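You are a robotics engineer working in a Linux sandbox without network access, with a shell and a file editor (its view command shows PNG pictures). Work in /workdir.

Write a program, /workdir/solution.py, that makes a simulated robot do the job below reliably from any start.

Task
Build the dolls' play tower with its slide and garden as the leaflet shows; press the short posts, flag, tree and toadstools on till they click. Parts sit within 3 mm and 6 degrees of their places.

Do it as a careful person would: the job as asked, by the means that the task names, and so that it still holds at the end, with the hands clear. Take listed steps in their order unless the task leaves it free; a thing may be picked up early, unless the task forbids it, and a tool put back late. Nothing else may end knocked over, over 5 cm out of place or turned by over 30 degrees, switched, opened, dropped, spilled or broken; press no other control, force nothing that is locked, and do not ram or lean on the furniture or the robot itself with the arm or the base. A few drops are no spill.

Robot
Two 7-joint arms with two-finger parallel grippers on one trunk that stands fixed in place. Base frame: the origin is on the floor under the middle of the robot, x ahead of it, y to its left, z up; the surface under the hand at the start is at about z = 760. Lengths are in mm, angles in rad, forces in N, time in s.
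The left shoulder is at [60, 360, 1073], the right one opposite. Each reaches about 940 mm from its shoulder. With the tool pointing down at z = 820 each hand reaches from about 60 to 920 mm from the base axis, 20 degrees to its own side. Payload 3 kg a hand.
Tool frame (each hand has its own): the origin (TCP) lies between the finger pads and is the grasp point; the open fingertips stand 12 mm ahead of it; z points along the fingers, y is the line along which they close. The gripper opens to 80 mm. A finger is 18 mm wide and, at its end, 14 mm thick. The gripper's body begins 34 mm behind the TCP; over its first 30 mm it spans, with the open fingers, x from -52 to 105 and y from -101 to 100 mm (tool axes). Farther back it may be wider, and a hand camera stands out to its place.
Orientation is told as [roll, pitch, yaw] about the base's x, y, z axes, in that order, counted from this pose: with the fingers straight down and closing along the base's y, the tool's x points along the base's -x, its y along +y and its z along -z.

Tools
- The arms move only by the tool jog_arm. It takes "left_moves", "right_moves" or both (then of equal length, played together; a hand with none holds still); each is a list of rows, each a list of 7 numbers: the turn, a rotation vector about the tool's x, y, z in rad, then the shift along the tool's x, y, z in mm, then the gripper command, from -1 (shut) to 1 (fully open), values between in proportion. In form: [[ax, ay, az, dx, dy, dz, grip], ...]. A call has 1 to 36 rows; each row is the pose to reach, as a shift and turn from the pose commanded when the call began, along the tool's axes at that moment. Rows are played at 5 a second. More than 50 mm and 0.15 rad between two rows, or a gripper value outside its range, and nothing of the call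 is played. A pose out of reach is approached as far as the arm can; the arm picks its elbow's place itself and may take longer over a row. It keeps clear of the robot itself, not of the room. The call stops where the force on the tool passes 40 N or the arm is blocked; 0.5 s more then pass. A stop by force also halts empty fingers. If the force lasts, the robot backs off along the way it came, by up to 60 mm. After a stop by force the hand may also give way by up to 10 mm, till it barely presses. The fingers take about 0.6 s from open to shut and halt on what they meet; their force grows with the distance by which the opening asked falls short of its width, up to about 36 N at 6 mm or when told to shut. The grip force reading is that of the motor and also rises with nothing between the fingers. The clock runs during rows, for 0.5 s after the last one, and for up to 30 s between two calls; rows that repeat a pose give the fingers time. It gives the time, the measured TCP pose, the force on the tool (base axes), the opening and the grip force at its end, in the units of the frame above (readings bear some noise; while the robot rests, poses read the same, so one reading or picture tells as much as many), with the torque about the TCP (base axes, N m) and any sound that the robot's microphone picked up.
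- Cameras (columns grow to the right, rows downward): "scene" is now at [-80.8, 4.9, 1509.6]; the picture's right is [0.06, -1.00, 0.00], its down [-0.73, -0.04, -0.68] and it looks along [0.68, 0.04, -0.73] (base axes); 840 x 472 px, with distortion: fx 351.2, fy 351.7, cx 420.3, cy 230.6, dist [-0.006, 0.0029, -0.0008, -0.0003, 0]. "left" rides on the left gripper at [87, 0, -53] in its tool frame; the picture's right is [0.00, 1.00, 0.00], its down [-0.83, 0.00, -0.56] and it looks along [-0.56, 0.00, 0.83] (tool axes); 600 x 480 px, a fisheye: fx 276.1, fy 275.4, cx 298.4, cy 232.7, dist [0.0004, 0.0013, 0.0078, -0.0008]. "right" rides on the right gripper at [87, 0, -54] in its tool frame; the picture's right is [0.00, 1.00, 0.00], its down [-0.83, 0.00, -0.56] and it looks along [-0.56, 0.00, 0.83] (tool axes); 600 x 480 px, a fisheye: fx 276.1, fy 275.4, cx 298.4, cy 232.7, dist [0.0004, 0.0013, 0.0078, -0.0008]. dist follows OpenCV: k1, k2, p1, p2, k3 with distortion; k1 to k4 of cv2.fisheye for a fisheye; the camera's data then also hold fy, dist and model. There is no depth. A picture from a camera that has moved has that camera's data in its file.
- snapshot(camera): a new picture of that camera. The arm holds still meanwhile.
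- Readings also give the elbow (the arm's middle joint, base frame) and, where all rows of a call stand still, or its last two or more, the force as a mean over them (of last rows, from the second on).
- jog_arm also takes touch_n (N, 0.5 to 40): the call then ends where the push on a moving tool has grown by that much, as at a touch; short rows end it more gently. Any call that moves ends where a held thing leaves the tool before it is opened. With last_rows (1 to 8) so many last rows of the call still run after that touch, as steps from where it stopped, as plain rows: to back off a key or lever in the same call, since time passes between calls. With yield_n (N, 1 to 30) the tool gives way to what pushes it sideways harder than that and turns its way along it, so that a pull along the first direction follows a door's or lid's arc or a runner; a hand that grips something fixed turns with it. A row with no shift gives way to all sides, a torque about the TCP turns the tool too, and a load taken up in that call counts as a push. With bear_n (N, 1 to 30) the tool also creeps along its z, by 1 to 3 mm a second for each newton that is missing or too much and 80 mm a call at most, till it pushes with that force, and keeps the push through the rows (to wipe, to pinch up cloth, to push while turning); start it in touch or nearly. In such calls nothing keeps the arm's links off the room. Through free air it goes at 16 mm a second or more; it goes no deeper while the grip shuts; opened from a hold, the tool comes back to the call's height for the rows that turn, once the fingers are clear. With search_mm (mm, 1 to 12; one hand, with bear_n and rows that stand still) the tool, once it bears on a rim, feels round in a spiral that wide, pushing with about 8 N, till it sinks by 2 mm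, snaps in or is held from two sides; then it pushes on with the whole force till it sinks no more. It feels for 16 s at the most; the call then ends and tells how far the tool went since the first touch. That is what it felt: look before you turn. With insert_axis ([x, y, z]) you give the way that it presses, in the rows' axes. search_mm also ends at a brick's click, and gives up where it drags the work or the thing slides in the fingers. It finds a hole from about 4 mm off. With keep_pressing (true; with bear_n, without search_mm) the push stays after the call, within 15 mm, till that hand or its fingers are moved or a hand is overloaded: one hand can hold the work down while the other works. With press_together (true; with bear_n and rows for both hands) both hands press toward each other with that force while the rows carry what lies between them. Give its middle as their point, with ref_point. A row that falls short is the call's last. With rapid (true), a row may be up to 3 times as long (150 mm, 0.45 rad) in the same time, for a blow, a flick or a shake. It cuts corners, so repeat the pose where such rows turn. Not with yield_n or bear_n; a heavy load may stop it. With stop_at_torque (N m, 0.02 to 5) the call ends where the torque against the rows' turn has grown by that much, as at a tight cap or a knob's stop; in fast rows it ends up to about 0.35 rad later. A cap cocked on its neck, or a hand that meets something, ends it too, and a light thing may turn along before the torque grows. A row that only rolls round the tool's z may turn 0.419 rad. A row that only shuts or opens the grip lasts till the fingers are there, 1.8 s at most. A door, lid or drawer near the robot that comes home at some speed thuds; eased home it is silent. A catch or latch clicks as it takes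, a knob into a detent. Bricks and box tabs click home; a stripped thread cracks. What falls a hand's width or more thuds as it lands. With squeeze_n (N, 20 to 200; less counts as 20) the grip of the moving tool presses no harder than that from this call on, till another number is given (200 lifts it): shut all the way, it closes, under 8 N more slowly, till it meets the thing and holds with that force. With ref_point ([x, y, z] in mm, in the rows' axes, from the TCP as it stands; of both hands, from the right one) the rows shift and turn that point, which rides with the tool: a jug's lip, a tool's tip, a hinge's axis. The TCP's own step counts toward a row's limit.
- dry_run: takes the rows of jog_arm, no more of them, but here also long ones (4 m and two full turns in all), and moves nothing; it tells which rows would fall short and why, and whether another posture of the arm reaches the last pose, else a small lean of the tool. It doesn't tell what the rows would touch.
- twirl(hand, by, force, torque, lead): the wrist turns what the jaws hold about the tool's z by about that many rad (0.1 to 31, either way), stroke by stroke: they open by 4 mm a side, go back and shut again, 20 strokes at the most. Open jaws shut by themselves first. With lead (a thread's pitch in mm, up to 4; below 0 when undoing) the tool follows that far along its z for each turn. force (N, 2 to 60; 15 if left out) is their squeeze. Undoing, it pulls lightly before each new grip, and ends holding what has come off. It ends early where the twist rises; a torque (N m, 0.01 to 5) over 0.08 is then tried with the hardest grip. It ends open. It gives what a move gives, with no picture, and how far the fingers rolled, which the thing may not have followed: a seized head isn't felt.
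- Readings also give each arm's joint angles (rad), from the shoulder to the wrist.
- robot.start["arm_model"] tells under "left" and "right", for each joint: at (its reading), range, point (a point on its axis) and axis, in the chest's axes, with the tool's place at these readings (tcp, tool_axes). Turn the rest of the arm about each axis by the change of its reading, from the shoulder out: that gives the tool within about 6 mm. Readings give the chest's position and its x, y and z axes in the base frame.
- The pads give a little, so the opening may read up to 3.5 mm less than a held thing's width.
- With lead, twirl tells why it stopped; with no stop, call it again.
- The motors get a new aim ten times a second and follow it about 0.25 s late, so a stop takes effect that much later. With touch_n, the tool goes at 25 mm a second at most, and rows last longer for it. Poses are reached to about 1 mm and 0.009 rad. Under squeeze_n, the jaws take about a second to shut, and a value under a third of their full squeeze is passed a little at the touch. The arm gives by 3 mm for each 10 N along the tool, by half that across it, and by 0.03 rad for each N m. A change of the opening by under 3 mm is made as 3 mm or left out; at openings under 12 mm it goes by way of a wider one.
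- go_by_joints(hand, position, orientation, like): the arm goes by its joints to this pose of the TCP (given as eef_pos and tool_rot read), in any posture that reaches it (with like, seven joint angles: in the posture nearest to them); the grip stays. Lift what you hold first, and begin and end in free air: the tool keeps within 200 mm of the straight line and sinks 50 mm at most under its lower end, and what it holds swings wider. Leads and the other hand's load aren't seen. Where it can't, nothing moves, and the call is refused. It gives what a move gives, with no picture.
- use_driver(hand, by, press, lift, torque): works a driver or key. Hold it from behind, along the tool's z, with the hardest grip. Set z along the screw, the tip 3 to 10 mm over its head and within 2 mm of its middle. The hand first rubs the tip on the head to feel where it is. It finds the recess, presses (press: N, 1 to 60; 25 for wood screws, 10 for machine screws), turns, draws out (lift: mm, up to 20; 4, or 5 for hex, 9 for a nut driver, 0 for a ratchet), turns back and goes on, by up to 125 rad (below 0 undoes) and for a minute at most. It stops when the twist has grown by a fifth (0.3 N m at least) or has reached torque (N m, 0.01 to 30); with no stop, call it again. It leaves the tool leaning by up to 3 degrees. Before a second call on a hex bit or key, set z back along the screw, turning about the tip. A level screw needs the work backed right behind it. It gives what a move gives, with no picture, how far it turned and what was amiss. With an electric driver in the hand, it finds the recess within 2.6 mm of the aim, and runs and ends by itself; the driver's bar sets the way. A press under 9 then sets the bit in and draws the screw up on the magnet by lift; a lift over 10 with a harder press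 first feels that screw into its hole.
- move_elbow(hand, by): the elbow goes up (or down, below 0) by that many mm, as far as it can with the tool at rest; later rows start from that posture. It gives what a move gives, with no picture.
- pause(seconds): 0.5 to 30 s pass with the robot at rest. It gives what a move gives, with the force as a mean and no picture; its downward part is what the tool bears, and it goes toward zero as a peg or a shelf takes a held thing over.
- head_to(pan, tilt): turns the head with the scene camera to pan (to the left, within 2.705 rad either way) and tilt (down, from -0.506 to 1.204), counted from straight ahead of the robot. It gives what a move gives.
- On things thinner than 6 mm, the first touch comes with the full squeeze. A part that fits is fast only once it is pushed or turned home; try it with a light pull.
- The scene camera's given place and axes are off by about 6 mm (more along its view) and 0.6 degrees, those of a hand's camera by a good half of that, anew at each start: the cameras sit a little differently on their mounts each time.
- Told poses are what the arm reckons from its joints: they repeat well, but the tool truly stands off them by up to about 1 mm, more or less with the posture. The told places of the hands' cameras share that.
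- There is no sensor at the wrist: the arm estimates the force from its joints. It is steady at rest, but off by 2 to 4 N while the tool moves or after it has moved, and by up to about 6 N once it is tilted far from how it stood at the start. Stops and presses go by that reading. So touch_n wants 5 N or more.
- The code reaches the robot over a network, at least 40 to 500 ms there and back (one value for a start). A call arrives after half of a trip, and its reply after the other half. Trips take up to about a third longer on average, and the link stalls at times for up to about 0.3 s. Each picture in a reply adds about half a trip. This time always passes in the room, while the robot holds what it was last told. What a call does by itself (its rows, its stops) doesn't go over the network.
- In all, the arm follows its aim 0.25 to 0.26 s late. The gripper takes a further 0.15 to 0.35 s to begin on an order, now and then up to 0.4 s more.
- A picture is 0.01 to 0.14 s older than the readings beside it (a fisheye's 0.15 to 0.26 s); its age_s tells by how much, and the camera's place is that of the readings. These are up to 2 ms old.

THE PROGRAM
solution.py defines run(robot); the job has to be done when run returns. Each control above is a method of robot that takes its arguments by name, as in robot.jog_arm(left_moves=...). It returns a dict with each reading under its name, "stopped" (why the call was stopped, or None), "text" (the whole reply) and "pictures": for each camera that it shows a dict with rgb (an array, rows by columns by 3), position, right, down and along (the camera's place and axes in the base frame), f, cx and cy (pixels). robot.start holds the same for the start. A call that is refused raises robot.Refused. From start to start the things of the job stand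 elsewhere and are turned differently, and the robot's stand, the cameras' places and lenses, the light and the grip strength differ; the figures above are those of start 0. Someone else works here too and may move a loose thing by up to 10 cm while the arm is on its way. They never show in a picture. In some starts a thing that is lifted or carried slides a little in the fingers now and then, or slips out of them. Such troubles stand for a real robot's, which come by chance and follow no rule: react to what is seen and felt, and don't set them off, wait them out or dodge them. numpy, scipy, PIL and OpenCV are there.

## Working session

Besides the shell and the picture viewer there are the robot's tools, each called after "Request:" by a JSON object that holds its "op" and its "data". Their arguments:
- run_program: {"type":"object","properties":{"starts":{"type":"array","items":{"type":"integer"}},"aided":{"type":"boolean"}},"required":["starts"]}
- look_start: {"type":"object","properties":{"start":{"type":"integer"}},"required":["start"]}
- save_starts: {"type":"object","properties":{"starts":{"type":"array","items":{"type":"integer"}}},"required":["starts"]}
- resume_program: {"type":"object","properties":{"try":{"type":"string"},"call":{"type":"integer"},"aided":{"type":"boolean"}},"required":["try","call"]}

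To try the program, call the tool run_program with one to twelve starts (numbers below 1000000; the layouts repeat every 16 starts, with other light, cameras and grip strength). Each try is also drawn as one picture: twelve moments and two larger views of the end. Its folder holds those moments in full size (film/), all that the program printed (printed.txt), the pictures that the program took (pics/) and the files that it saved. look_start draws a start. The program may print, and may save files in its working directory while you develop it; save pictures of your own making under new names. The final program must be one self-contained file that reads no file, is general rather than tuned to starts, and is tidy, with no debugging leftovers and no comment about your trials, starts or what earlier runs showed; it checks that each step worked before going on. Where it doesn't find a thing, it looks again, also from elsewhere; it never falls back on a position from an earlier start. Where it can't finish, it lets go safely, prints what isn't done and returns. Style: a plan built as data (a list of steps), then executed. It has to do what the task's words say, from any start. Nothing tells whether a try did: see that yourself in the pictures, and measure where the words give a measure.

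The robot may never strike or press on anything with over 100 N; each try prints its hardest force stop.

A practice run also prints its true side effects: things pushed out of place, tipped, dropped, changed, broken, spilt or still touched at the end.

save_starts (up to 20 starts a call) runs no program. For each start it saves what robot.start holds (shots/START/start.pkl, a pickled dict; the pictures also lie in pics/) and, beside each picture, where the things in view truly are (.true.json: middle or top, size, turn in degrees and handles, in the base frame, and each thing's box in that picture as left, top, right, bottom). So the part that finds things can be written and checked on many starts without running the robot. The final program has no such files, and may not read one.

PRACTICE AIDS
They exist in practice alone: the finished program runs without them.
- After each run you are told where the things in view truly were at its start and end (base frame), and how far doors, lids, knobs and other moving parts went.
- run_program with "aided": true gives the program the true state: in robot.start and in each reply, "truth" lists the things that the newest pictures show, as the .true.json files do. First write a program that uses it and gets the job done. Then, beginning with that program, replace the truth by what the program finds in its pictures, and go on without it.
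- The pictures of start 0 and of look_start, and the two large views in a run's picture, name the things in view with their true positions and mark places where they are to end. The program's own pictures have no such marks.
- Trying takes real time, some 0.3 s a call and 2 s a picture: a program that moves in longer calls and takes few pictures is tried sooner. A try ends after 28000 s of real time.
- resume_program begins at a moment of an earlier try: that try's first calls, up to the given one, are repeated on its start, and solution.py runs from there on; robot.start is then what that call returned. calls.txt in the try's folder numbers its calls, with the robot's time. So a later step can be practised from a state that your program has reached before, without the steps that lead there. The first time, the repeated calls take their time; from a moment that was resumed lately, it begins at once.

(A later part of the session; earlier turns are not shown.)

```bash
cd /workdir && sed -n 1,520p solution.py
```

```text
import math
from collections.abc import Callable
from contextlib import suppress
from copy import copy
from dataclasses import dataclass, field, replace
from functools import cache, cached_property, lru_cache
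from itertools import compress, islice, product

import cv2
import numpy as np
from scipy import ndimage
from scipy.spatial import ConvexHull, cKDTree
from scipy.spatial.transform import Rotation

# ---------------------------------------------------------------------------
# Poses (4 x 4 matrices, mm)
# ---------------------------------------------------------------------------

UP = np.array([0.0, 0.0, 1.0])
DEG = math.pi / 180
FINGERS_DOWN = np.diag([-1.0, 1.0, -1.0, 1.0])


def shift(x=0.0, y=0.0, z=0.0):
    pose = np.eye(4)
    pose[:3, 3] = x, y, z
    return pose


def turn(x=0.0, y=0.0, z=0.0):
    """The pose that turns by a rotation vector."""
    pose = np.eye(4)
    pose[:3, :3] = cv2.Rodrigues(np.array([x, y, z], float))[0]
    return pose


def turning(direction, onto):
    """The pose that turns one direction onto another by the shortest way."""
    return turn(*Rotation.align_vectors([onto], [direction])[0].as_rotvec())


def nudge(six):
    return shift(*six[:3]) @ turn(*six[3:])


def inverse(pose):
    back = np.eye(4)
    back[:3, :3] = pose[:3, :3].T
    back[:3, 3] = -pose[:3, :3].T @ pose[:3, 3]
    return back


def apply(pose, points):
    return np.asarray(points, float) @ pose[:3, :3].T + pose[:3, 3]


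def rotation_vector(pose):
    return Rotation.from_matrix(pose[:3, :3]).as_rotvec()


def unit(vectors):
    return vectors / (np.linalg.norm(vectors, axis=-1, keepdims=True) + 1e-12)


def heading(pose):
    return math.atan2(pose[1, 0], pose[0, 0])


def lean(pose):
    """The angle between a pose's z axis and the vertical."""
    return math.acos(np.clip(pose[2, 2], -1, 1))


def wrap(angle, period=2 * math.pi):
    return (angle + period / 2) % period - period / 2


def distance(a, b):
    return float(np.linalg.norm(a[:3, 3] - b[:3, 3]))


def angle_between(a, b):
    return float(np.linalg.norm(rotation_vector(inverse(a) @ b)))


def blend(a, b, share):
    """The pose that lies a share of the way from a to b."""
    pose = a @ turn(*rotation_vector(inverse(a) @ b) * share)
    pose[:3, 3] = a[:3, 3] + (b[:3, 3] - a[:3, 3]) * share
    return pose


# ---------------------------------------------------------------------------
# Shapes: unions of convex pieces
# ---------------------------------------------------------------------------

class Shape:
    """A solid that knows its outline from any eye point and what rays and points meet it."""

    def __init__(self, pieces, spacing=1.5):
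        planes, self.first, samples = [], [], []
        for piece in pieces:
            hull = ConvexHull(piece)
            self.first.append(sum(map(len, planes)))
            planes.append(np.unique(hull.equations.round(6), axis=0))
            samples.append(self._edge_samples(hull, spacing))
        self.pieces = pieces
        self.planes = np.vstack(planes).astype(np.float32)
        self.corners = np.vstack(pieces)
        samples = np.vstack(samples)
        samples = samples[self.gap(samples[:, :3]) > -0.05]
        self.points, self.tangents, self.side_a, self.side_b = np.hsplit(samples, 4)
        self.low, self.high = self.corners.min(0), self.corners.max(0)
        self.middle = (self.low + self.high) / 2
        self.radius = np.linalg.norm(self.corners - self.middle, axis=1).max()

    @staticmethod
    def _edge_samples(hull, spacing):
        face, corner = np.nonzero(hull.neighbors > np.arange(len(hull.simplices))[:, None])
        side_a = hull.equations[face, :3]
        side_b = hull.equations[hull.neighbors[face, corner], :3]
        start = hull.points[hull.simplices[face, (corner + 1) % 3]]
        run = hull.points[hull.simplices[face, (corner + 2) % 3]] - start
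        count = np.ceil(np.linalg.norm(run, axis=1) / spacing).astype(int)
        count[(side_a * side_b).sum(1) > 1 - 1e-7] = 0
        edge = np.repeat(np.arange(len(count)), count)
        rank = np.arange(len(edge)) - (np.cumsum(count) - count)[edge] + 0.5
        step = run[edge] / count[edge, None]
        return np.hstack([start[edge] + step * rank[:, None], step, side_a[edge], side_b[edge]])

    @cached_property
    def surface(self):
        """Points all over the surface, about 3 mm apart."""
        points, random = [self.corners, self.points], np.random.default_rng(0)
        for piece in self.pieces:
            faces = piece[ConvexHull(piece).simplices]
            areas = np.linalg.norm(np.cross(faces[:, 1] - faces[:, 0], faces[:, 2] - faces[:, 0]), axis=1) / 2
            faces = np.repeat(faces, (areas / 5).astype(int), axis=0)
            points.append((random.dirichlet((1, 1, 1), len(faces))[..., None] * faces).sum(1))
        points = np.vstack(points)
        points = points[np.unique((points / 3).round(), axis=0, return_index=True)[1]]
        return points[self.gap(points) > -0.05]

    def gap(self, points):
        """About how far the points are from the solid; below 0 inside."""
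        heights = points.astype(np.float32) @ self.planes[:, :3].T + self.planes[:, 3]
        return np.maximum.reduceat(heights, self.first, axis=1).min(1)

    def entry(self, eye, rays):
        """How far from the eye each ray enters the solid; infinite where it misses."""
        slope = rays.astype(np.float32) @ self.planes[:, :3].T
        slope[slope == 0] = 1e-9
        reach = -(self.planes[:, :3] @ eye.astype(np.float32) + self.planes[:, 3]) / slope
        enter = np.maximum.reduceat(np.where(slope < 0, reach, 0), self.first, axis=1)
        leave = np.minimum.reduceat(np.where(slope > 0, reach, np.inf), self.first, axis=1)
        return np.where(enter < leave, enter, np.inf).min(1)

    def outline(self, eye, most=500):
        """Points on the outline, their tangents, and the directions out of it."""
        sight = self.points - eye
        on_rim = np.flatnonzero(((sight * self.side_a).sum(1) > 0) != ((sight * self.side_b).sum(1) > 0))
        on_rim = on_rim[::len(on_rim) // (3 * most) + 1]
        rays = unit(sight[on_rim])
        outward = unit(np.cross(rays, self.tangents[on_rim]))
        outward *= np.sign((outward * (self.side_a + self.side_b)[on_rim]).sum(1))[:, None]
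        free = np.isinf(self.entry(eye, rays + 0.001 * outward))
        free[free] = np.isinf(self.entry(eye, (rays + 0.008 * outward)[free]))
        return self.points[on_rim][free], self.tangents[on_rim][free], outward[free]


def ring(radius, z, x=0.0, y=0.0, sides=24):
    angles = (np.arange(sides) + 0.5) * 2 * math.pi / sides
    return np.column_stack([x + radius * np.cos(angles), y + radius * np.sin(angles), np.full(sides, z)])


def turned(profile, x=0.0, y=0.0, sides=24):
    """A convex piece that is round about z, from (radius, z) pairs."""
    return np.vstack([ring(radius, z, x, y, sides) for radius, z in profile])


def box(xs, ys, zs):
    return np.array([[x, y, z] for x in xs for y in ys for z in zs], float)


def slab(corners, zs):
    """A convex outline in x, y, drawn out along z."""
    return np.array([[x, y, z] for x, y in corners for z in zs], float)


def panel(corners, ys):
    """A convex outline in x, z, drawn out along y."""
    return np.array([[x, y, z] for x, z in corners for y in ys], float)


def rounded(half_x, half_y, radius):
    """The outline of a rectangle with round corners."""
    arc = np.linspace(0, math.pi / 2, 6)
    return [(sx * (half_x - radius + radius * math.cos(a)), sy * (half_y - radius + radius * math.sin(a)))
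            for sx in (-1, 1) for sy in (-1, 1) for a in arc]


def rod(radius, low, high, x=0.0, y=0.0):
    return turned([(radius, low), (radius, high)], x, y)


def both_sides(corners, inner, outer):
    return [panel(corners, (inner, outer)), panel(corners, (-inner, -outer))]


def strip(upper, lower):
    """The four-cornered pieces of the band between two lines of points."""
    return [[upper[k], upper[k + 1], lower[k + 1], lower[k]] for k in range(len(upper) - 1)]


def fourfold(pieces):
    return [apply(turn(z=k * math.pi / 2), piece) for k in range(4) for piece in pieces]


# ---------------------------------------------------------------------------
# The kit (z = 0 at each part's foot)
# ---------------------------------------------------------------------------

@dataclass
class Pinch:
    """A way for the pads to hold a part."""
    point: tuple              # the middle between the pads
    width: float
    yaws: tuple = (0,)        # degrees about the part's z; at 0 the fingers close along its y
    backs: tuple = (2,)       # how far the TCP may stand back from the point, best first
    cost: float = 0.0
    cant: float = 0.0         # by how many degrees a thin wall swings into line with pads that meet it askew
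    tilts: tuple = (0, 180)   # the least and the most degrees by which the hand may lean from the part's z
    corner: float = 0.0       # how far the point lies toward the pads' lower corner, with the part on its side


@dataclass(eq=False)
class Kind:
    """A sort of thing: its shape, its colour and how it can be held."""
    name: str
    colour: str
    pieces: list              # what shows in that colour
    folds: int                # how many turns about z leave it alike; 0 if it is round
    pinches: list = field(default_factory=list)
    body: list = None         # the pieces of the solid, where they differ from those that show
    marks: list = field(default_factory=list)     # (pieces, colour) of patches on it
    screen: Shape = None      # a piece of another colour that may hide some of it
    holder: Shape = None      # what keeps it upright on its tray
    raised: float = 0.0       # how far above the tray's floor that is
    two_faced: bool = False   # whether it looks the same upside down
    pale: bool = False        # whether it is about as white as the table
    head: tuple = None        # the height at which the fingertips can press it home, and their opening

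    def __post_init__(self):
        spacing = 3 if np.ptp(np.vstack(self.pieces)) > 150 else 1.5
        self.looks = [(Shape(pieces, spacing), colour) for pieces, colour in [(self.pieces, self.colour)] + self.marks]
        self.solid = Shape(self.body or self.pieces, 3)
        count = self.folds or 24
        self.turns = [turn(z=2 * math.pi * k / count) for k in range(count)]
        foot = self.solid.corners[self.solid.corners[:, 2] < 0.5]
        self.feet = self.solid.corners - self.solid.surface.mean(0)
        self.stands = np.ptp(foot[:, :2], axis=0).min() > 12

    @cached_property
    def attitudes(self):
        """All the ways in which it can be turned, some 18 degrees apart."""
        rolls = np.arange(0, 2 * math.pi / self.folds, math.pi / 10) if self.folds else [0]
        return [turn(z=toward) @ turn(y=tilt) @ turn(z=roll) for tilt in np.linspace(0, math.pi, 11)
                for toward in np.linspace(0, 2 * math.pi, max(round(20 * math.sin(tilt)), 1), endpoint=False) for roll in rolls]

    def grounded(self, pose):
        """The pose, turned as it is, with the middle over the origin and the lowest point at z = 0."""
        x, y, _ = apply(pose, self.solid.middle)
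        return shift(-x, -y, -apply(pose, self.solid.corners)[:, 2].min()) @ pose

    def toppled(self, pose):
        """The pose in which it comes to rest when it is let go on a level floor, turned as given."""
        down = start = -pose[2, :3]
        for step in np.geomspace(0.06, 0.003, 400):
            foot = self.feet[np.argmax(self.feet @ down)]
            down = unit(down - step * unit(foot - (foot @ down) * down))
        return self.grounded(pose @ turning(down, start))


TOWER = shift(-38, 22)
CORNERS = [(-40, -40), (-40, 40), (40, -40), (40, 40)]
POST_SOCKETS = [(TOWER[0, 3] + x, TOWER[1, 3] + y) for x, y in CORNERS]
TREE_SOCKET = (92, -52)
TOADSTOOL_PINS = [(-84, -60), (-24, -60)]
STONES = [(14, -66), (33, -54), (52, -42)]
TRAY_FLOOR, PLATE_TOP, HOLDER_DEPTH = 4.0, 8.0, 11.0
FALLEN = (40, 140)            # the tilts of the pinches that are meant for a part on its side

TRAY_COUNT = 2
TRAY = Kind("tray", "sand", [box((-182, 182), (-90, 90), (0, 13))], 2)
TRAY_RIM = Shape([box((-182, 182), (side * 86, side * 90), (12, 13)) for side in (-1, 1)]
                 + [box((side * 178, side * 182), (-90, 90), (12, 13)) for side in (-1, 1)], 3)

SOCKET, PIN = Shape([rod(10.2, -1, 11)], 3), Shape([rod(4, 0, 10)], 3)

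LAWN = np.vstack([slab(rounded(130, 85, 14), (0, 7)), slab(rounded(129, 84, 13), (8,))])
PLATE = Kind(
    "plate", "lawn", [LAWN], 1,
    body=([LAWN] + [rod(9.5, 8, 20, *at) for at in POST_SOCKETS + [TREE_SOCKET]] + [rod(3.8, 8, 17.5, *at) for at in TOADSTOOL_PINS]
          + [apply(TOWER, wall) for wall in fourfold([box((23, 25.5), (-25.5, 25.5), (8, 13))])]),
    marks=[([apply(shift(*at) @ turn(z=0.5), rod(1, 8.07, 8.1) * [8, 6, 1]) for at in STONES], "sand")])
PLATE_HOLES = Shape([rod(5.3, 19.2, 19.23, *at) for at in POST_SOCKETS + [TREE_SOCKET]])

SANDPIT = Kind(
    "sandpit", "blue", [box((-22, 22), (-22, 22), (0, 18))], 4,
    [Pinch((x, 0, 13), 44, backs=(7, 9, 10.5), cost=abs(x) / 8) for x in (0, -8, 8)]
    + [Pinch((0, 0, 5), 44, backs=(7, 10.5), cost=1, tilts=(110, 180))])

SHORT_POST = Kind(
    "short post", "purple",
    [turned([(3.7, 0), (4.9, 1.3), (4.9, 11.3)]), rod(8.4, 11.3, 38.3), rod(8.1, 38.3, 56.4), turned([(5, 56.4), (5, 77.7), (3.2, 79.5)])],
    0, [Pinch((0, 0, 50), 15.6, backs=(4, 8, 10.5)), Pinch((0, 0, 67), 10, backs=(8, 10.5), cost=1, tilts=FALLEN),
        Pinch((0, 0, 25), 16.4, backs=(8, 10.5), cost=2, tilts=FALLEN)], holder=SOCKET, raised=1, head=(79.5, 0))

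TALL_POST = Kind(
    "tall post", "magenta", [rod(8.4, 0, 17), rod(7.8, 17, 81.5), turned([(5, 81.5), (5, 87.4), (3.4, 89.1)])],
    0, [Pinch((0, 0, 62), 15, backs=(3, 10.5)), Pinch((0, 0, 70), 15, backs=(3,), cost=0.3)]
    + [Pinch((0, 0, z), 15.5, backs=(8, 10.5), cost=1, tilts=FALLEN) for z in (72, 45, 25)], holder=PIN)

DECK = Kind(
    "deck", "yellow",
    fourfold([slab([(max(x, 46.5), y) for x, y in rounded(52, 52, 6) if x > 0], (0, 8.5)), box((16, 39.5), (-35, 35), (0, 8.5)),
              box((39.5, 46.5), (15.5, 34.2), (0, 8.5)), box((39.5, 46.5), (-34.2, -15.5), (0, 8.5))]),
    4, [Pinch((0, 34, 4), 36, yaws=(0, 180), backs=(7, 9.5)), Pinch((29.9, 29.9, 4), 57.4, yaws=(-45, 135), backs=(7, 9.5), cost=9)],
    holder=Shape(fourfold([box((-30, 30), (23, 29), (-8, 0))]), 3), raised=8, two_faced=True)

RAILING = Kind(
    "railing", "bright",
    [box((-13.5, 13.5), (-3, 3), (0, 8)), box((-28, 28), (-3, 3), (8, 15)), box((-28, 28), (-3, 3), (29.5, 35))]
    + [panel([(x - 4.5, 15), (x + 4.5, 15), (x + 4.5, 38.5), (x + 2.2, 42.5), (x - 2.2, 42.5), (x - 4.5, 38.5)], (-3, 3))
       for x in (-23.5, -7.9, 7.9, 23.5)],
    2, [Pinch((x, 0, 33), 6, backs=(3, 8, 11), cost=abs(x) / 2, cant=8) for x in (0, -21, 21)]
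    + [Pinch((0, 0, 30), 56, yaws=(90,), backs=(4, 10.5), cost=8),
       Pinch((0, 0, 31), 56, yaws=(90,), backs=(12.3,), cost=8, tilts=(45, 75), corner=6.5)],
    holder=Shape([box((-19, 19), (-7, 7), (-1, 8))], 3), raised=1, pale=True)
# Strips up one face at either end, and how it stands with the corner of its tab caught on the slot's rim at that end.
RAILING_ENDS = np.array([box(side * np.arange(19, 26, 2), (3,), np.arange(5, 17.1, 0.5)) for side in (-1, 1)])
RAILING_PERCHES = [shift(-25 * side, 0, 8) @ turn(y=-0.19 * side) @ shift(28 * side, 0, -8) for side in (-1, 1)]

ROOF = Kind(
    "roof", "teal",
    [np.vstack([box((-56.3, 56.3), (-56.3, 56.3), (9, 12.5)), box((-10.5, 10.5), (-10.5, 10.5), (38,))]), rod(10.7, 38, 50.5),
     turned([(3.8, 50.5), (3.8, 58.5), (2.9, 59.5)])] + [rod(10.2, 0, 9, *at) for at in CORNERS],
    4, [Pinch((0, 0, 45), 20, yaws=range(0, 90, 15), backs=(7.5, 10))])

TRUNK = Kind(
    "trunk", "brown",
    [turned([(3.7, 0), (5, 1.3), (5, 11.2)]), turned([(9.5, 11.2), (7.5, 17.5)]), turned([(7.5, 17.5), (7, 51)]),
     turned([(7, 51), (7.6, 57)]), turned([(3.9, 57), (3.9, 64.7), (3, 65.7)])],
    0, [Pinch((0, 0, 42), 15, backs=(3, 10.5))] + [Pinch((0, 0, z), 14.5, backs=(8, 10.5), cost=1, tilts=FALLEN) for z in (48, 28)],
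    holder=SOCKET, raised=1, head=(65.7, 0))

CROWN = Kind(
    "crown", "leaf", [turned([(12, 10), (20, 13.8), (22.6, 17), (23.1, 30.8), (19.5, 36.9), (10.2, 46.4)]), rod(8.4, 0, 10)],
    0, [Pinch((0, 0, 24), 45.5, backs=(3, 7, 9))], head=(46.2, 0))

CAP, STEM = turned([(15, 14.3), (15, 21), (11, 25), (7.1, 27.9)]), rod(9, 0, 14.3)
TOADSTOOL = Kind(
    "toadstool", "red", [CAP], 0, [Pinch((0, 0, 18), 29.5, backs=(3, 7, 9))],
    body=[CAP, STEM], screen=Shape([STEM], 3), head=(27.9, 0))

FLAG = Kind(
    "flag", "red", [turned([(7.6, 0), (7.6, 13.7), (2, 16)]), rod(1.8, 16, 40.2), panel([(0, 26), (22, 32.5), (0, 39.5)], (-0.7, 0.7))],
    1, [Pinch((0, 0, 9), 15.4, yaws=(0, 180), backs=(6, 8, 10.5))]
    + [Pinch((0, 0, 9), 15.4, yaws=(by, -by, 180 + by, 180 - by), backs=(6, 8), cost=by / 40) for by in (15, 30)]
    + [Pinch((0, 0, 7), 15.2, yaws=(*range(45, 136, 15), *range(225, 316, 15)), backs=(9, 11.5), cost=1, tilts=FALLEN)],
    holder=PIN, head=(16, 7))

LADDER = Kind(
    "ladder", "teal",
    both_sides([(-23.6, 0), (11, 0), (11, 78.5), (1, 78.5), (-23.6, 8)], 21.3, 24)
    + [box((x, x + 11), (-22, 22), (z - 1.25, z + 1.25)) for x, z in ((-18.6, 16.4), (-12.7, 32.9), (-7, 49.4))]
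    + [box((8.5, 27.3), (-24, 24), (65.8, 68.2)), box((20.4, 25), (-14, 14), (58.5, 65.8))],
    1, [Pinch((-2, 0, 58), 48, yaws=(0, 180), backs=(3, 8)), Pinch((-5, 0, 48), 48, yaws=(0, 180), backs=(3, 8), cost=0.5)]
    + [Pinch((-1, y, 42), 24, yaws=(90, 270), backs=(2, 6), cost=3, tilts=FALLEN) for y in (-22.6, 22.6)])
LADDER_TAB = 22.7

SLIDE_WALL = [(-46.6, 78.7), (-35, 74.5), (-24, 66.7), (-8, 51.7), (0, 43.9), (10, 34.8), (20, 27.3), (30, 21.5), (45, 16.5), (63, 13.5)]
SLIDE_BED = [(-46.6, 65.3), (-35, 61.1), (-24, 53.7), (-8, 39.1), (0, 31), (10, 21.7), (20, 13.7), (30, 8), (45, 2.5), (63, 0)]
SLIDE = Kind(
    "slide", "pink",
    [piece for part in strip(SLIDE_WALL, SLIDE_BED) for piece in both_sides(part, 22.5, 25)]
    + [panel(part, (-22.5, 22.5)) for part in strip([(x, z + 2.8) for x, z in SLIDE_BED], SLIDE_BED)]
    + both_sides([(-46.6, 0), (-24, 0), (-33, 34), (-46.6, 34)], 22.5, 25)
    + both_sides([(-46.6, 34), (-33, 34), (-30, 58), (-46.6, 66)], 22.5, 25)
    + [box((-63.8, -46.6), (-25, 25), (65.6, 68)), box((-61.8, -57), (-14, 14), (58, 65.6))],
    1, [Pinch((-28, 0, 63), 50, yaws=(0, 180), backs=(2, 6))]
    + [Pinch((-34, y, 69), 2.5, yaws=(0, 180), backs=(9, 11), cost=3, cant=13) for y in (-23.75, 23.75)]
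    + [Pinch((-38.3, y, 26), 16.5, yaws=(90, 270), backs=(4, 7), cost=3, tilts=FALLEN) for y in (-23.75, 23.75)])
SLIDE_TAB = -59.4

KIT = [(ROOF, 1), (DECK, 1), (SLIDE, 1), (LADDER, 1), (CROWN, 1), (SANDPIT, 1), (SHORT_POST, 4), (TALL_POST, 4),
       (TOADSTOOL, 2), (TRUNK, 1), (FLAG, 1), (RAILING, 2)]


# ---------------------------------------------------------------------------
# The plan: the leaflet's steps in their order
# ---------------------------------------------------------------------------

@dataclass(eq=False)
class Step:
    """One part goes to its seat, straight down."""
    name: str
    kind: Kind
    seat: np.ndarray          # in the plate's frame
    travel: float             # from where it first overlaps what takes it down to the seat
    host: Kind = None         # the parts that take it, if not the plate
    clicks: bool = False
    sways: bool = False       # whether it rests on posts that have play
    inspected: bool = False   # whether all that is built is looked over after it

    @cached_property
    def shape(self):
        """The seated part in the plate's frame."""
        return Shape([apply(self.seat, piece) for piece in self.kind.pieces])


SLOT = 43.0
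PLAN = [
    Step("sandpit", SANDPIT, TOWER @ shift(z=8), 5),
    *[Step(f"short post {k + 1}", SHORT_POST, shift(*at, 8.6), 11.5, clicks=True) for k, at in enumerate(POST_SOCKETS)],
    Step("deck", DECK, TOWER @ shift(z=65.2), 22.9, SHORT_POST),
    Step("ladder", LADDER, TOWER @ shift(-SLOT - LADDER_TAB, 0, 8.2), 7.5, DECK),
    Step("slide", SLIDE, TOWER @ shift(SLOT - SLIDE_TAB, 0, 8.2), 8, DECK),
    Step("railing 1", RAILING, TOWER @ shift(0, -SLOT, 66), 8, DECK),
    Step("railing 2", RAILING, TOWER @ shift(0, SLOT, 66), 8, DECK, inspected=True),
    *[Step(f"tall post {k + 1}", TALL_POST, shift(*at, 73.6), 14.3, SHORT_POST) for k, at in enumerate(POST_SOCKETS)],
    Step("roof", ROOF, TOWER @ shift(z=154.6), 8, TALL_POST, sways=True),
    Step("trunk", TRUNK, shift(*TREE_SOCKET, 8.7), 11.5, clicks=True),
    Step("flag", FLAG, TOWER @ shift(z=205.5), 8.5, ROOF, clicks=True, sways=True),
    *[Step(f"toadstool {k + 1}", TOADSTOOL, shift(*at, 8), 9.5, clicks=True) for k, at in enumerate(TOADSTOOL_PINS)],
    Step("crown", CROWN, shift(*TREE_SOCKET, 65.7), 9, TRUNK, clicks=True, inspected=True),
]


# ---------------------------------------------------------------------------
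# Pictures and fitting outlines to them
# ---------------------------------------------------------------------------

# Each colour's ranges of hue (degrees) and saturation.
COLOURS = {
    "red": [(-10, 13, 0.45, 2), (-5, 8, 0.3, 2)], "brown": [(13, 30, 0.3, 0.74), (13, 48, 0.46, 0.72)],
    "yellow": [(32, 60, 0.6, 2)], "sand": [(18, 62, 0.14, 2)], "lawn": [(71, 115, 0.3, 2)], "leaf": [(99, 150, 0.23, 2)],
    "teal": [(160, 204, 0.28, 2)], "blue": [(200, 236, 0.3, 2)], "purple": [(244, 294, 0.2, 2)],
    "magenta": [(298, 344, 0.26, 2)], "pink": [(-32, 14, 0.16, 0.56)],
}


def ramp(values, middle, width):
    return np.clip((values - middle) / width + 0.5, 0, 1)


def told_pose(picture):
    """The camera's pose as the robot tells it."""
    left, _, right = np.linalg.svd(np.array([picture["right"], picture["down"], picture["along"]], float).T)
    pose = shift(*picture["position"])
    pose[:3, :3] = left @ right
    return pose


def white_balance(picture):
    """The gains that make the white palm at the picture's foot look white."""
    palm = np.median(np.asarray(picture["rgb"])[-40:-10, 200:-200, :3].reshape(-1, 3), axis=0) + 1
    return (palm.mean() / palm).astype(np.float32)


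class View:
    """A hand camera's picture with its lens, its pose, and how likely each pixel has a colour."""

    def __init__(self, picture, arm):
        self.arm, self.told = arm, told_pose(picture)
        self.focal = np.array([picture["f"], picture.get("fy", picture["f"])], float)
        self.centre = np.array([picture["cx"], picture["cy"]], float)
        self.dist = np.array(picture.get("dist", np.zeros(4)), float)
        rgb = np.asarray(picture["rgb"], np.float32)[..., :3] / 255
        self.size = np.array(rgb.shape[1::-1])
        self.rgb = rgb * arm.white_balance
        self.narrow_white = False     # whether white counts only on narrow things that are lighter than what lies round them

    @property
    def pose(self):
        return self.told @ self.arm.mount

    def _bend(self, angle):
        square = angle * angle
        k = self.dist
        return 1 + square * (k[0] + square * (k[1] + square * (k[2] + square * k[3])))

    def pixels(self, points):
        """Where points in the camera's frame show."""
        off = np.hypot(points[..., :1], points[..., 1:2]) + 1e-9
        angle = np.arctan2(off, points[..., 2:])
        return points[..., :2] / off * angle * self._bend(np.minimum(angle, 1.3)) * self.focal + self.centre

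    def rays(self, pixels):
        """The directions in the camera's frame that show at these pixels."""
        flat = (pixels - self.centre) / self.focal
        bent = np.linalg.norm(flat, axis=-1, keepdims=True) + 1e-9
        angle = bent
        for _ in range(5):
            angle = bent / self._bend(angle)
        return np.concatenate([flat / bent * np.sin(angle), np.cos(angle)], -1)

    def shows(self, pixels, margin=4):
        inside = ((pixels > margin) & (pixels < self.size - 1 - margin)).all(-1)
        return inside & (np.linalg.norm((pixels - self.centre) / self.focal, axis=-1) < 1.05)

    @cached_property
    def coarse_rays(self):
        """The directions in the base frame that show at every fourth pixel."""
        return self.rays(np.mgrid[:self.size[1]:4, :self.size[0]:4][::-1].transpose(1, 2, 0) + 1.5) @ self.pose[:3, :3].T

    def depths(self, shape, pose):
        """How far away a shape at a pose is along the coarse rays; infinite where they miss it."""
        eye, rays = apply(inverse(pose), self.pose[:3, 3]), self.coarse_rays @ pose[:3, :3]
        near = np.linalg.norm(np.cross(rays, shape.middle - eye), axis=-1) < shape.radius
```

```bash
cd /workdir && cat > dev/unused.py <<'EOF'
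import ast,re,sys
s=open('/workdir/solution.py').read()
t=ast.parse(s)
names={}
for n in ast.walk(t):
    if isinstance(n,ast.Name) and isinstance(n.ctx,ast.Load): names[n.id]=names.get(n.id,0)+1
    if isinstance(n,ast.Attribute) and isinstance(n.ctx,ast.Load): names[n.attr]=names.get(n.attr,0)+1
for n in t.body:
    if isinstance(n,(ast.FunctionDef,ast.ClassDef)) and n.name not in names: print('unused top',n.name)
    if isinstance(n,ast.Assign):
        for x in ast.walk(n):
            if isinstance(x,ast.Name) and isinstance(x.ctx,ast.Store) and x.id not in names: print('unused const',x.id)
    if isinstance(n,(ast.Import,ast.ImportFrom)):
        for a in n.names:
            if (a.asname or a.name).split('.')[0] not in names: print('unused import',a.name)
    if isinstance(n,ast.ClassDef):
        for m in n.body:
            if isinstance(m,ast.FunctionDef) and m.name not in names and not m.name.startswith('__'): print('unused method',n.name,m.name)
for f in ast.walk(t):
    if isinstance(f,ast.FunctionDef):
        st={x.id for x in ast.walk(f) if isinstance(x,ast.Name) and isinstance(x.ctx,ast.Store)}
        ld={x.id for x in ast.walk(f) if isinstance(x,ast.Name) and isinstance(x.ctx,ast.Load)}
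        for v in st-ld-{'_'}: print('unused local',f.name,v)
        for a in f.args.args:
            if a.arg not in ld and a.arg!='self': print('unused arg',f.name,a.arg)
for n in ast.walk(t):
    if isinstance(n,ast.Attribute) and isinstance(n.ctx,ast.Store) and n.attr not in names: print('unused attr',n.attr,n.lineno)
print(max(len(l) for l in s.split('\n')))
EOF
python dev/unused.py
```

```text
unused local carry kind
139
```

```bash
cd /workdir && sed -n 520,1000p solution.py
```

```text
        near = np.linalg.norm(np.cross(rays, shape.middle - eye), axis=-1) < shape.radius
        depths = np.full(near.shape, np.inf, np.float32)
        depths[near] = shape.entry(eye, rays[near])
        return depths

    def enlarged(self, coarse):
        return cv2.resize(coarse.astype(np.float32), tuple(map(int, self.size)))

    @cached_property
    def open_part(self):
        """1 where the picture shows the room, 0 outside the lens's circle and on the hand."""
        return self.enlarged(np.isinf(self.depths(self.hand, self.tool)) & self.shows(self.pixels(self.coarse_rays @ self.pose[:3, :3])))

    @lru_cache(maxsize=64)
    def likely(self, colour):
        """How likely each pixel has a colour; "bare" stands for those of the table, the trays and the plate."""
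        if colour == "bare":
            return np.maximum.reduce([self.likely(one) for one in ("white", "sand", "lawn")])
        hue, saturation, value = cv2.split(cv2.cvtColor(cv2.GaussianBlur(self.rgb, (0, 0), 0.7), cv2.COLOR_RGB2HSV))
        if colour in COLOURS:
            chance = ramp(value, 0.08, 0.06) * np.maximum.reduce([
                ramp(-np.abs(wrap(hue - (first + last) / 2, 360)), (first - last) / 2, 6)
                * ramp(saturation, least, 0.1) * ramp(-saturation, -most, 0.1) for first, last, least, most in COLOURS[colour]])
            if colour == "leaf":
                apples = cv2.dilate(self.likely("red"), np.ones((3, 3))) * cv2.dilate(chance, np.ones((9, 9)))
                chance = np.minimum(chance + apples, 1)
        elif colour == "white":
            chance = ramp(-saturation, -0.19, 0.1) * ramp(value, 0.28, 0.1)
        elif colour == "bright":
            palest = np.clip(0.75 * cv2.blur(saturation, (41, 41)), 0.19, 0.28)
            white = ramp(palest - saturation, 0, 0.08) * ramp(value, 0.22, 0.1)
            nearby = cv2.blur(value * white, (9, 9)) / (cv2.blur(white, (9, 9)) + 1e-3)
            chance = white * ramp(value / (nearby + 1e-3), 0.89, 0.12)
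            if self.narrow_white:
                grey = cv2.GaussianBlur(self.rgb.min(2), (0, 0), 0.7)
                chance *= ramp(cv2.morphologyEx(grey, cv2.MORPH_TOPHAT, np.ones((27, 27))) / (grey + 1e-3), 0.12, 0.08)
        else:
            chance = ramp(-value / (cv2.blur(value, (41, 41)) + 1e-3), -0.55, 0.3)
        return chance.astype(np.float32)


def sample(image, pixels):
    """The image's values at a two-dimensional array of pixels."""
    return cv2.remap(image, pixels.astype(np.float32), None, cv2.INTER_LINEAR)


@dataclass
class Edges:
    """Outline points of a model and the picture's edges that were found beside them."""
    points: np.ndarray
    normals: np.ndarray
    weights: np.ndarray
    focal: float
    sought: float = 0.0       # the length of the outline in view
    filled: float = 0.0       # of that, with the colour on its inside
    blind: float = 0.0        # of that, with the colour on both sides

    def misses(self, pose):
        """By how many pixels the points miss their edges, with the model at this pose in the camera's frame."""
        return (unit(apply(pose, self.points)) * self.normals).sum(1) * self.focal


def unhidden(rays, depths, blockers):
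    """Which of a camera's rays get as far as their depths past the (shape, pose) blockers."""
    clear = np.ones(len(rays), bool)
    for shape, pose in blockers:
        back = inverse(pose)
        clear[clear] = shape.entry(back[:3, 3], rays[clear] @ back[:3, :3].T) > depths[clear] - 1
    return clear


def find_edges(view, shape, colour, pose, reach, blockers=()):
    """Seeks the rim of a colour within reach (pixels) of the outline of a shape at a pose in the camera's frame."""
    points, tangents, outward = shape.outline(inverse(pose)[:3, 3])
    seen = apply(pose, points)
    tangents, outward = tangents @ pose[:3, :3].T, outward @ pose[:3, :3].T
    depth, rays = np.linalg.norm(seen, axis=1), unit(seen)
    pixels = view.pixels(seen)
    keep = view.shows(pixels)
    for side in (-0.008, 0.008):
        keep[keep] = unhidden((rays + side * outward)[keep], depth[keep], blockers)
    if not keep.any():
        return Edges(np.zeros((0, 3)), np.zeros((0, 3)), np.zeros(0), view.focal[0])
    points, tangents, outward, depth, rays, pixels = (a[keep] for a in (points, tangents, outward, depth, rays, pixels))
    lengths = np.minimum(np.linalg.norm(np.cross(rays, tangents), axis=1) / depth * view.focal[0], 3)
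    across = unit(view.pixels(rays + 0.002 * outward) - pixels)

    pad = 9
    offsets = np.arange(-int(2 * reach) - pad, int(2 * reach) + pad + 1) / 2
    lines = pixels[:, None] + across[:, None] * offsets[:, None]
    likely = sample(view.likely(colour), lines)
    summed = np.cumsum(likely, axis=1)
    spots = np.arange(pad, len(offsets) - pad)
    drop = (summed[:, spots - 1] - summed[:, spots - 5] - summed[:, spots + 4] + summed[:, spots]) / 4
    best = np.argmax(drop * (1 - 0.4 * (offsets[spots] / reach) ** 2), axis=1)
    row = np.arange(len(points))
    found = drop[row, best] > 0.35
    spot = spots[best]

    colours = sample(view.rgb, lines)[row[:, None], spot[:, None] + np.arange(-7, 8)]
    contrast = unit(colours[:, 2:5].mean(1) - colours[:, 10:13].mean(1))
    profile = (colours * contrast[:, None]).sum(2)
    slope = profile[:, :-4] + profile[:, 1:-3] - profile[:, 3:-1] - profile[:, 4:]
    peak = np.argmax(slope[:, 1:-1], axis=1) + 1
    before, at, after = (slope[row, peak + k] for k in (-1, 0, 1))
    found &= (at >= before) & (at >= after) & (at > 0.02)
    fine = 0.5 * (before - after) / np.minimum(before - 2 * at + after, -1e-6)
    offset = offsets[spot] + (peak - 5 + np.clip(fine, -1, 1)) / 2

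    normals = unit(np.cross(view.rays(pixels + across * offset[:, None]), tangents))
    normals *= np.sign((normals * outward).sum(1))[:, None]
    filled = likely[:, (offsets > -3.2) & (offsets < -0.7)].max(1) > 0.5
    blind = ~found & (likely[:, np.abs(offsets) < 2.7].min(1) > 0.5)
    return Edges(points[found], normals[found], lengths[found], view.focal[0], lengths.sum(), lengths @ filled, lengths @ blind)


@dataclass
class Fit:
    values: np.ndarray
    matched: float            # the length of the outline that lies on an edge
    sought: float             # the length of the outline in view
    share: float              # the matched part of the outline, leaving out where no edge could show
    filled: float             # the part of the outline with the colour on its inside
    against: Callable         # gives, for other values, the matched length that they would clearly miss

    @property
    def faint(self):
        return self.share > 0.28 and self.filled > 0.5 and self.matched > 100

    @property
    def good(self):
        return self.share > 0.45 and self.filled > 0.6

    @property
    def sure(self):
        return self.share > 0.65 and self.filled > 0.78

    @property
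    def score(self):
        return self.matched * self.share * self.filled


def fit(sights, poses_at, sigmas, reaches=(8, 4, 2), start=None, swell=0.25):
    """Finds the values that lay outlines best on the pictures' edges.

    sights lists (view, shape, colour, blockers); poses_at(values) gives each sight's pose in its camera's
    frame; sigmas tell how far from 0 each value is expected, and swell by how many pixels the whole outline
    may look larger or smaller than it is.
    """
    sigmas = np.append(sigmas, swell)
    values = np.zeros(len(sigmas)) if start is None else np.append(start, 0.0)
    for reach in reaches:
        edges = [find_edges(view, shape, colour, pose, reach, blockers)
                 for (view, shape, colour, blockers), pose in zip(sights, poses_at(values[:-1]))]
        lengths = np.concatenate([e.weights for e in edges])

        def misses(at):
            return np.concatenate([e.misses(pose) for e, pose in zip(edges, poses_at(at[:-1]))]) + at[-1]

        now = misses(values)
        slopes = np.column_stack([(misses(values + 1e-5 * step) - now) / 1e-5 for step in np.eye(len(values))])
        change = np.zeros(len(values))
        for scale in np.geomspace(reach / 1.5, max(reach / 5, 0.4), 6):
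            weights = 0.3 * lengths / (1 + ((now + slopes @ change) / scale) ** 2) ** 2
            stiffness = slopes.T @ (slopes * weights[:, None]) + np.diag(sigmas ** -2)
            change = -np.linalg.solve(stiffness, slopes.T @ (weights * now) + values / sigmas ** 2)
        values = values + change
    on_edge = lengths * (np.abs(misses(values)) < 1.2)
    sought, filled, blind = np.sum([(e.sought, e.filled, e.blind) for e in edges], axis=0)
    return Fit(values[:-1], on_edge.sum(), sought, on_edge.sum() / max(sought - blind, 0.6 * sought, 1), filled / max(sought, 1),
               lambda other: on_edge @ (np.abs(misses(np.append(other, values[-1]))) > 3))


def level_grid(step):
    """Points at z = 0 all over the part of the table that the arms may reach."""
    return np.stack(np.meshgrid(np.arange(250, 1050, step), np.arange(-700, 700, step), 0.0, indexing="ij"), -1)[:, :, 0]


def flat_guesses(views, kind, floor):
    """Lists (score, pose) where a large flat rectangle of the kind's colour may lie."""
    step, half = 5.0, kind.looks[0][0].high
    cells = level_grid(step) + UP * (floor + half[2])
    votes, voters = 0, 0.1
    for view in views:
        pixels = view.pixels(apply(inverse(view.pose), cells))
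        shown = sample(view.open_part, pixels)
        votes += sample(view.likely(kind.colour) - 0.8 * view.likely("bare"), pixels) * shown
        voters += sample(view.likely("bare"), pixels) * shown
    span = np.arange(-46, 47) * step
    window = np.stack(np.meshgrid(span, span, 0.0, indexing="ij"), -1)[:, :, 0]
    yaws = np.arange(0, math.pi, 3 * DEG)
    scores = []
    for yaw in yaws:
        outside = (np.abs(apply(turn(z=-yaw), window)[..., :2]) - half[:2]).max(-1)
        within, band = outside < 0, (outside > 3) & (outside < 18)
        scores.append(cv2.filter2D(votes / voters, -1, within / within.sum() - band / band.sum(), borderType=cv2.BORDER_CONSTANT))
    best, best_yaw = np.max(scores, axis=0), yaws[np.argmax(scores, axis=0)]
    peaks = np.argwhere((best == cv2.dilate(best, np.ones((25, 25), np.uint8))) & (best > 0.15))
    return [(float(best[i, j]), shift(*cells[i, j, :2], floor) @ turn(z=best_yaw[i, j] + flip))
            for i, j in peaks for flip in (0, math.pi)[:2 // kind.folds]]


def likely_cells(views, kind, cells, step):
    """Marks the cells of a level grid where the views show a patch of the kind's colour that is not too large."""
    radius = kind.solid.radius / step
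    near, large = (np.ones((2 * int(size * radius) + 1,) * 2, np.uint8) for size in (0.45, 1.1))
    votes, voters = 0, 0
    for view in views:
        pixels = view.pixels(apply(inverse(view.pose), cells))
        shown = sample(view.open_part, pixels)
        patch = (sample(view.likely(kind.colour), pixels) * shown > 0.5).astype(np.uint8)
        votes = votes + cv2.dilate(cv2.morphologyEx(patch, cv2.MORPH_TOPHAT, large), near) * shown
        voters = voters + shown
    return votes > np.maximum(0.6 * voters, 0.5)


def outline_scores(views, kind, pose, offsets, width):
    """How well the kind's outline parts its colour from the rest, at a pose shifted by each of the offsets."""
    shape = kind.looks[0][0]
    total, weight = 0, 0.3
    for view in views:
        in_camera = inverse(view.pose) @ pose
        shifts = offsets @ view.pose[:3, :3]
        middles = apply(in_camera, shape.middle) + shifts
        shown = sample(view.open_part, view.pixels(middles)[None])[0]
        points, _, outward = shape.outline(inverse(in_camera)[:3, 3], 30)
        if not shown.any() or not len(points):
            continue
        aside = outward * max(width, 1.5 * np.linalg.norm(middles[0]) / view.focal[0])
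        pixels = view.pixels((apply(in_camera, np.vstack([points - aside, points + aside])) + shifts[:, None]).astype(np.float32))
        inner, outer = np.hsplit(sample(view.likely(kind.colour), pixels), 2)
        open_part = sample(view.open_part, pixels[:, len(points):])
        total = total + ((inner - outer) * open_part).mean(1) * shown
        weight = weight + open_part.mean(1) * shown
    return total / weight + np.zeros(len(offsets))


def guesses(views, kind, rest, floor, allowed):
    """Lists (score, pose) where the kind may lie in a resting pose; floor and allowed are functions of points."""
    middle = apply(rest, kind.looks[0][0].middle)
    step = float(np.clip(kind.solid.radius / 16, 2.5, 8))
    cells = level_grid(step)
    cells[..., 2] = floor(cells) + middle[2]
    cells = cells[likely_cells(views, kind, cells, step) & allowed(cells)]
    folds = kind.folds if lean(rest) < 0.1 else 1
    yaws = np.arange(0, 2 * math.pi / folds, min(1.8 * step / kind.solid.radius, 0.3)) if folds else [0.0]
    tiles = np.unique(cells[:, :2] // (14 * step), axis=0, return_inverse=True)[1].ravel()
    found = []
    for tile in np.unique(tiles):
        spots = cells[tiles == tile]
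        for yaw in yaws:
            pose = shift(*spots.mean(0)) @ turn(z=yaw) @ shift(*-middle) @ rest
            offsets = spots - spots.mean(0)
            scores = outline_scores(views, kind, pose, offsets, step)
            found.append((float(scores.max()), shift(*offsets[scores.argmax()]) @ pose))
    return found


def guesses_at(views, kind, spot):
    """Lists (score, pose) for the kind in every attitude, with its middle near a spot."""
    shape = kind.looks[0][0]
    step = max(shape.radius / 8, 2.5)
    offsets = np.array(list(product(range(-2, 3), repeat=3))) * step
    found = []
    for attitude in kind.attitudes:
        pose = shift(*spot) @ attitude @ shift(*-shape.surface.mean(0))
        scores = outline_scores(views, kind, pose, offsets, step)
        found.append((float(scores.max()), shift(*offsets[scores.argmax()]) @ pose))
    return found


# ---------------------------------------------------------------------------
# The arms
# ---------------------------------------------------------------------------

FULL_OPENING = 80.0
WRIST_BACK, WRIST_OFFSET = 207.0, 88.0
UPPER_ARM, FOREARM = 326.6, 392.8
SHORTEST_STRETCH, LONGEST_STRETCH = 220.0, 708.0
SPIN_RANGE = (-201 * DEG, 112 * DEG)
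LEAST_BEND = 45 * DEG         # between the fingers and the line from the shoulder to the wrist
GREATEST_SWIVEL = 28 * DEG    # of the elbow from its highest place
WOUND = 2.3                   # a first joint beyond this has swung round behind the upper arm and is near its limit
NEUTRAL_HAND, NEUTRAL_JOINTS = (580, 400), [0.0, 0.0, 0.0, 2.0, 0.0, 1.1, 0.0]
PARKED_HAND, PARKED_FOREARM = (380, 520), (170, 400)      # ahead and to the arm's own side
ARM_GAP = 270.0               # from the wrist to the other arm's parked forearm
GIVE = 0.55                   # mm for each newton
GUARD = 9.0                   # the force at which a move near things ends
TOUCHED, OVERLOADED, LEFT_THE_TOOL = "changed by as much as was asked", "passed its limit", "left the tool"


@cache
def hand_boxes(opening):
    """The hand as (lowest corner, highest corner) of boxes in the tool's frame, each mirrored in y; pads first."""
    inner = opening / 2
    return np.array([
        [(-9, inner, -7), (9, inner + 14, 12)],
        [(-10, inner + 1, -15), (10, inner + 19, -7)],
        [(-11, inner + 3, -34), (11, inner + 26, -15)],
        [(-22, -103, -75), (22, 103, -34)],
        [(-32, -103, -112), (32, 103, -75)],
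        [(-53, -17, -85), (-20, 17, -44)],
        [(75, -15, -88), (112, 15, -46)],
        [(20, -15, -105), (100, 15, -80)],
        [(-46, -90, -160), (46, 90, -112)],
        [(-48, -48, -270), (48, 48, -160)],
    ], np.float32)


# The dark pads as they show with the fingers wide open.
OPEN_PADS = [Shape([box((-9.3, 9.9), (side * 40.55, side * 49.1), (-5.5, 8.5))]) for side in (1, -1)]


def hand_in_view(opening):
    """The fingers and the palm, which hide a part of each picture."""
    pieces = [box(*corners.T) for corners in hand_boxes(opening)[:4]]
    return Shape(pieces + [piece * [1, -1, 1] for piece in pieces[:3]], 200)


class Trouble(Exception):
    """A move or a check that did not work."""


class Changed(Trouble):
    """Something is no longer where it was."""


class Arm:
    """One arm with its gripper and camera: what it can reach, and the calls that move it."""

    def __init__(self, robot, name):
        self.robot, self.name = robot, name
        self.side = 1 if name == "left" else -1
        self.shoulder = np.add(robot.start["chest position"], robot.start["arm_model"][name]["point"][1])
        self.clicks = 0
        self._read(robot.start)
        self.opening = FULL_OPENING
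        self.camera = inverse(self.pose) @ told_pose(robot.start["pictures"][name])
        self.mount = np.eye(4)
        self.white_balance = white_balance(robot.start["pictures"][name])
        self.failures = []        # the tool's poses at which something did not work

    def _read(self, reply):
        self.reply = reply
        self.pose = shift(*reply[f"{self.name}_eef_pos"])
        self.pose[:3, :3] = Rotation.from_euler("xyz", reply[f"{self.name}_tool_rot"]).as_matrix() @ FINGERS_DOWN[:3, :3]
        self.width = reply[f"{self.name}_width"]
        self.force = np.array(reply[f"{self.name}_ft_force"], float)
        self.elbow = np.array(reply[f"{self.name}_elbow"], float)
        self.wound = abs(reply[f"{self.name}_joint angles"][0]) > WOUND
        self.clicks += any(sound in str(reply.get("heard")) for sound in ("snap", "click"))

    def _inward(self, position, axis):
        """The direction across the tool's axis in which the wrist joins the forearm."""
        toward = self.shoulder - position + WRIST_BACK * axis
        return unit(toward - axis * (toward @ axis))

    def wrist(self, pose):
        position, axis = pose[:3, 3], pose[:3, 2]
        return position - WRIST_BACK * axis + WRIST_OFFSET * self._inward(position, axis)

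    def stretch(self, pose):
        return float(np.linalg.norm(self.wrist(pose) - self.shoulder))

    def spin(self, pose):
        """About the angle of the last joint, counted alike for both arms."""
        inward = self._inward(pose[:3, 3], pose[:3, 2])
        middle = sum(SPIN_RANGE) / 2
        return wrap(self.side * math.atan2(inward @ pose[:3, 1], inward @ pose[:3, 0]) - middle) + middle

    def posed(self, position, axis, spin):
        """The tool's pose with this position, direction and angle of the last joint."""
        inward = self._inward(position, axis)
        pose = shift(*position)
        pose[:3, :3] = np.column_stack([inward, np.cross(axis, inward), axis])
        return pose @ turn(z=-self.side * spin)

    def gap_to_other(self, pose):
        x, y, _ = apply(pose, -UP * WRIST_BACK)
        return math.dist((x, -self.side * y), PARKED_FOREARM)

    def reaches(self, pose, leeway=0.0):
        """Whether the pose is within the arm's limits, widened by so many mm or degrees."""
        return (SHORTEST_STRETCH - leeway < self.stretch(pose) < LONGEST_STRETCH + leeway
                and SPIN_RANGE[0] - leeway * DEG < self.spin(pose) < SPIN_RANGE[1] + leeway * DEG
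                and pose[:3, 2] @ unit(apply(pose, -UP * WRIST_BACK) - self.shoulder) < math.cos(LEAST_BEND - leeway * DEG)
                and self.gap_to_other(pose) > ARM_GAP - leeway)

    def drawn_in(self, pose):
        """The pose, moved level toward the shoulder or away from it as far as is needed to reach it."""
        offset = self.wrist(pose) - self.shoulder
        least, most = (math.sqrt(max(span ** 2 - offset[2] ** 2, 0)) for span in (SHORTEST_STRETCH + 100, LONGEST_STRETCH - 2))
        return shift(*unit(offset[:2]) * np.clip(np.linalg.norm(offset[:2]), least, most) - offset[:2]) @ pose

    def forearm(self, pose):
        """Points along the forearm, from the wrist on, with the elbow up."""
        wrist = self.wrist(pose)
        span = np.linalg.norm(self.shoulder - wrist)
        along = (self.shoulder - wrist) / span
        cosine = min((FOREARM ** 2 + span ** 2 - UPPER_ARM ** 2) / (2 * FOREARM * span), 1)
        direction = cosine * along + 0.5 * math.sqrt(1 - cosine ** 2) * unit(UP - along * along[2])
        return wrist + np.outer([0, 70, 140, 210], direction)

    def between(self, start, goal, share):
        """The pose a share of the way from start to goal that keeps the last joint in its range."""
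        spins = self.spin(start), self.spin(goal)
        if angle_between(start, goal) < 0.3 and abs(spins[1] - spins[0]) < math.pi:
            return blend(start, goal, share)
        position, axis, spin = (a + (b - a) * share for a, b in ((start[:3, 3], goal[:3, 3]), (start[:3, 2], goal[:3, 2]), spins))
        return self.posed(position, unit(axis), spin)

    def through(self, waypoints, step, angle=0.14):
        """Poses through the waypoints, with the first of them, no farther apart than step and angle."""
        poses = waypoints[:1]
        for start, goal in zip(waypoints, waypoints[1:]):
            count, leg = math.ceil(max(distance(start, goal) / step, 1)), None
            while not leg or max(map(angle_between, leg, leg[1:])) > angle:
                leg = [self.between(start, goal, share) for share in np.linspace(0, 1, count + 1)]
                count += 1 + count // 8
            if distance(start, goal) > 0.01 or angle_between(start, goal) > 1e-4:
                poses += leg[1:]
        return poses

    def outlook(self, target, distance_off, spin, tilt):
        """The tool's pose from which the camera looks at the target, as nearly as the arm reaches."""
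        toward = target - self.shoulder
        pose = turn(z=math.atan2(toward[1], toward[0]) + self.side * spin) @ turn(y=tilt) @ FINGERS_DOWN
        pose[:3, 3] = target - apply(pose @ self.camera, UP * distance_off)
        return self.drawn_in(pose)

    def _rows(self, poses):
        steps = [inverse(self.pose) @ pose for pose in poses]
        return [[*map(float, rotation_vector(step)), *map(float, step[:3, 3]), self.opening / 40 - 1] for step in steps]

    def _order(self, control, **arguments):
        try:
            self._read(control(**arguments))
        except self.robot.Refused as refusal:
            raise Trouble(f"refused: {refusal}") from refusal

    def play(self, poses, **options):
        """Plays the poses as rows. Gives the reason if the arm stopped on the way."""
        for first in range(0, len(poses), 36):
            if first:
                self.expect(poses[first - 1])
            self._order(self.robot.jog_arm, **{f"{self.name}_moves": self._rows(poses[first:first + 36])}, **options)
            if self.reply["stopped"]:
                return self.reply["stopped"]
        return None

    def raise_elbow(self):
        """Brings an elbow that has sunk to one side up again, where the reach and the room are reckoned for it."""
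        along = unit(self.wrist(self.pose) - self.shoulder)
        out, up = (unit(way - along * (way @ along)) for way in (self.elbow - self.shoulder, UP))
        if out @ up < math.cos(GREATEST_SWIVEL):
            self._order(self.robot.move_elbow, hand=self.name, by=300)

    def unwind(self, pose):
        """Goes to a pose in free air by the joints, into the posture that the reach is reckoned for."""
        orientation = Rotation.from_matrix((pose @ FINGERS_DOWN)[:3, :3]).as_euler("xyz")
        self._order(self.robot.go_by_joints, hand=self.name, position=pose[:3, 3].tolist(), orientation=orientation.tolist(),
                    like=NEUTRAL_JOINTS)

    def path(self, waypoints, step):
        """Rows through the waypoints, easing round each."""
        poses = []
        for start, goal in zip([self.pose] + waypoints, waypoints):
            leg = self.through([start, goal], step)[1:]
            poses += leg + leg[-1:]
        return poses + waypoints[-1:]

    def expect(self, goal):
        if distance(self.pose, goal) > 10 or angle_between(self.pose, goal) > 0.07:
            raise Trouble("the arm fell short")

    def move(self, waypoints, step):
        stopped = self.play(self.path(waypoints, step))
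        if stopped:
            raise Trouble(stopped)
        self.expect(waypoints[-1])
```

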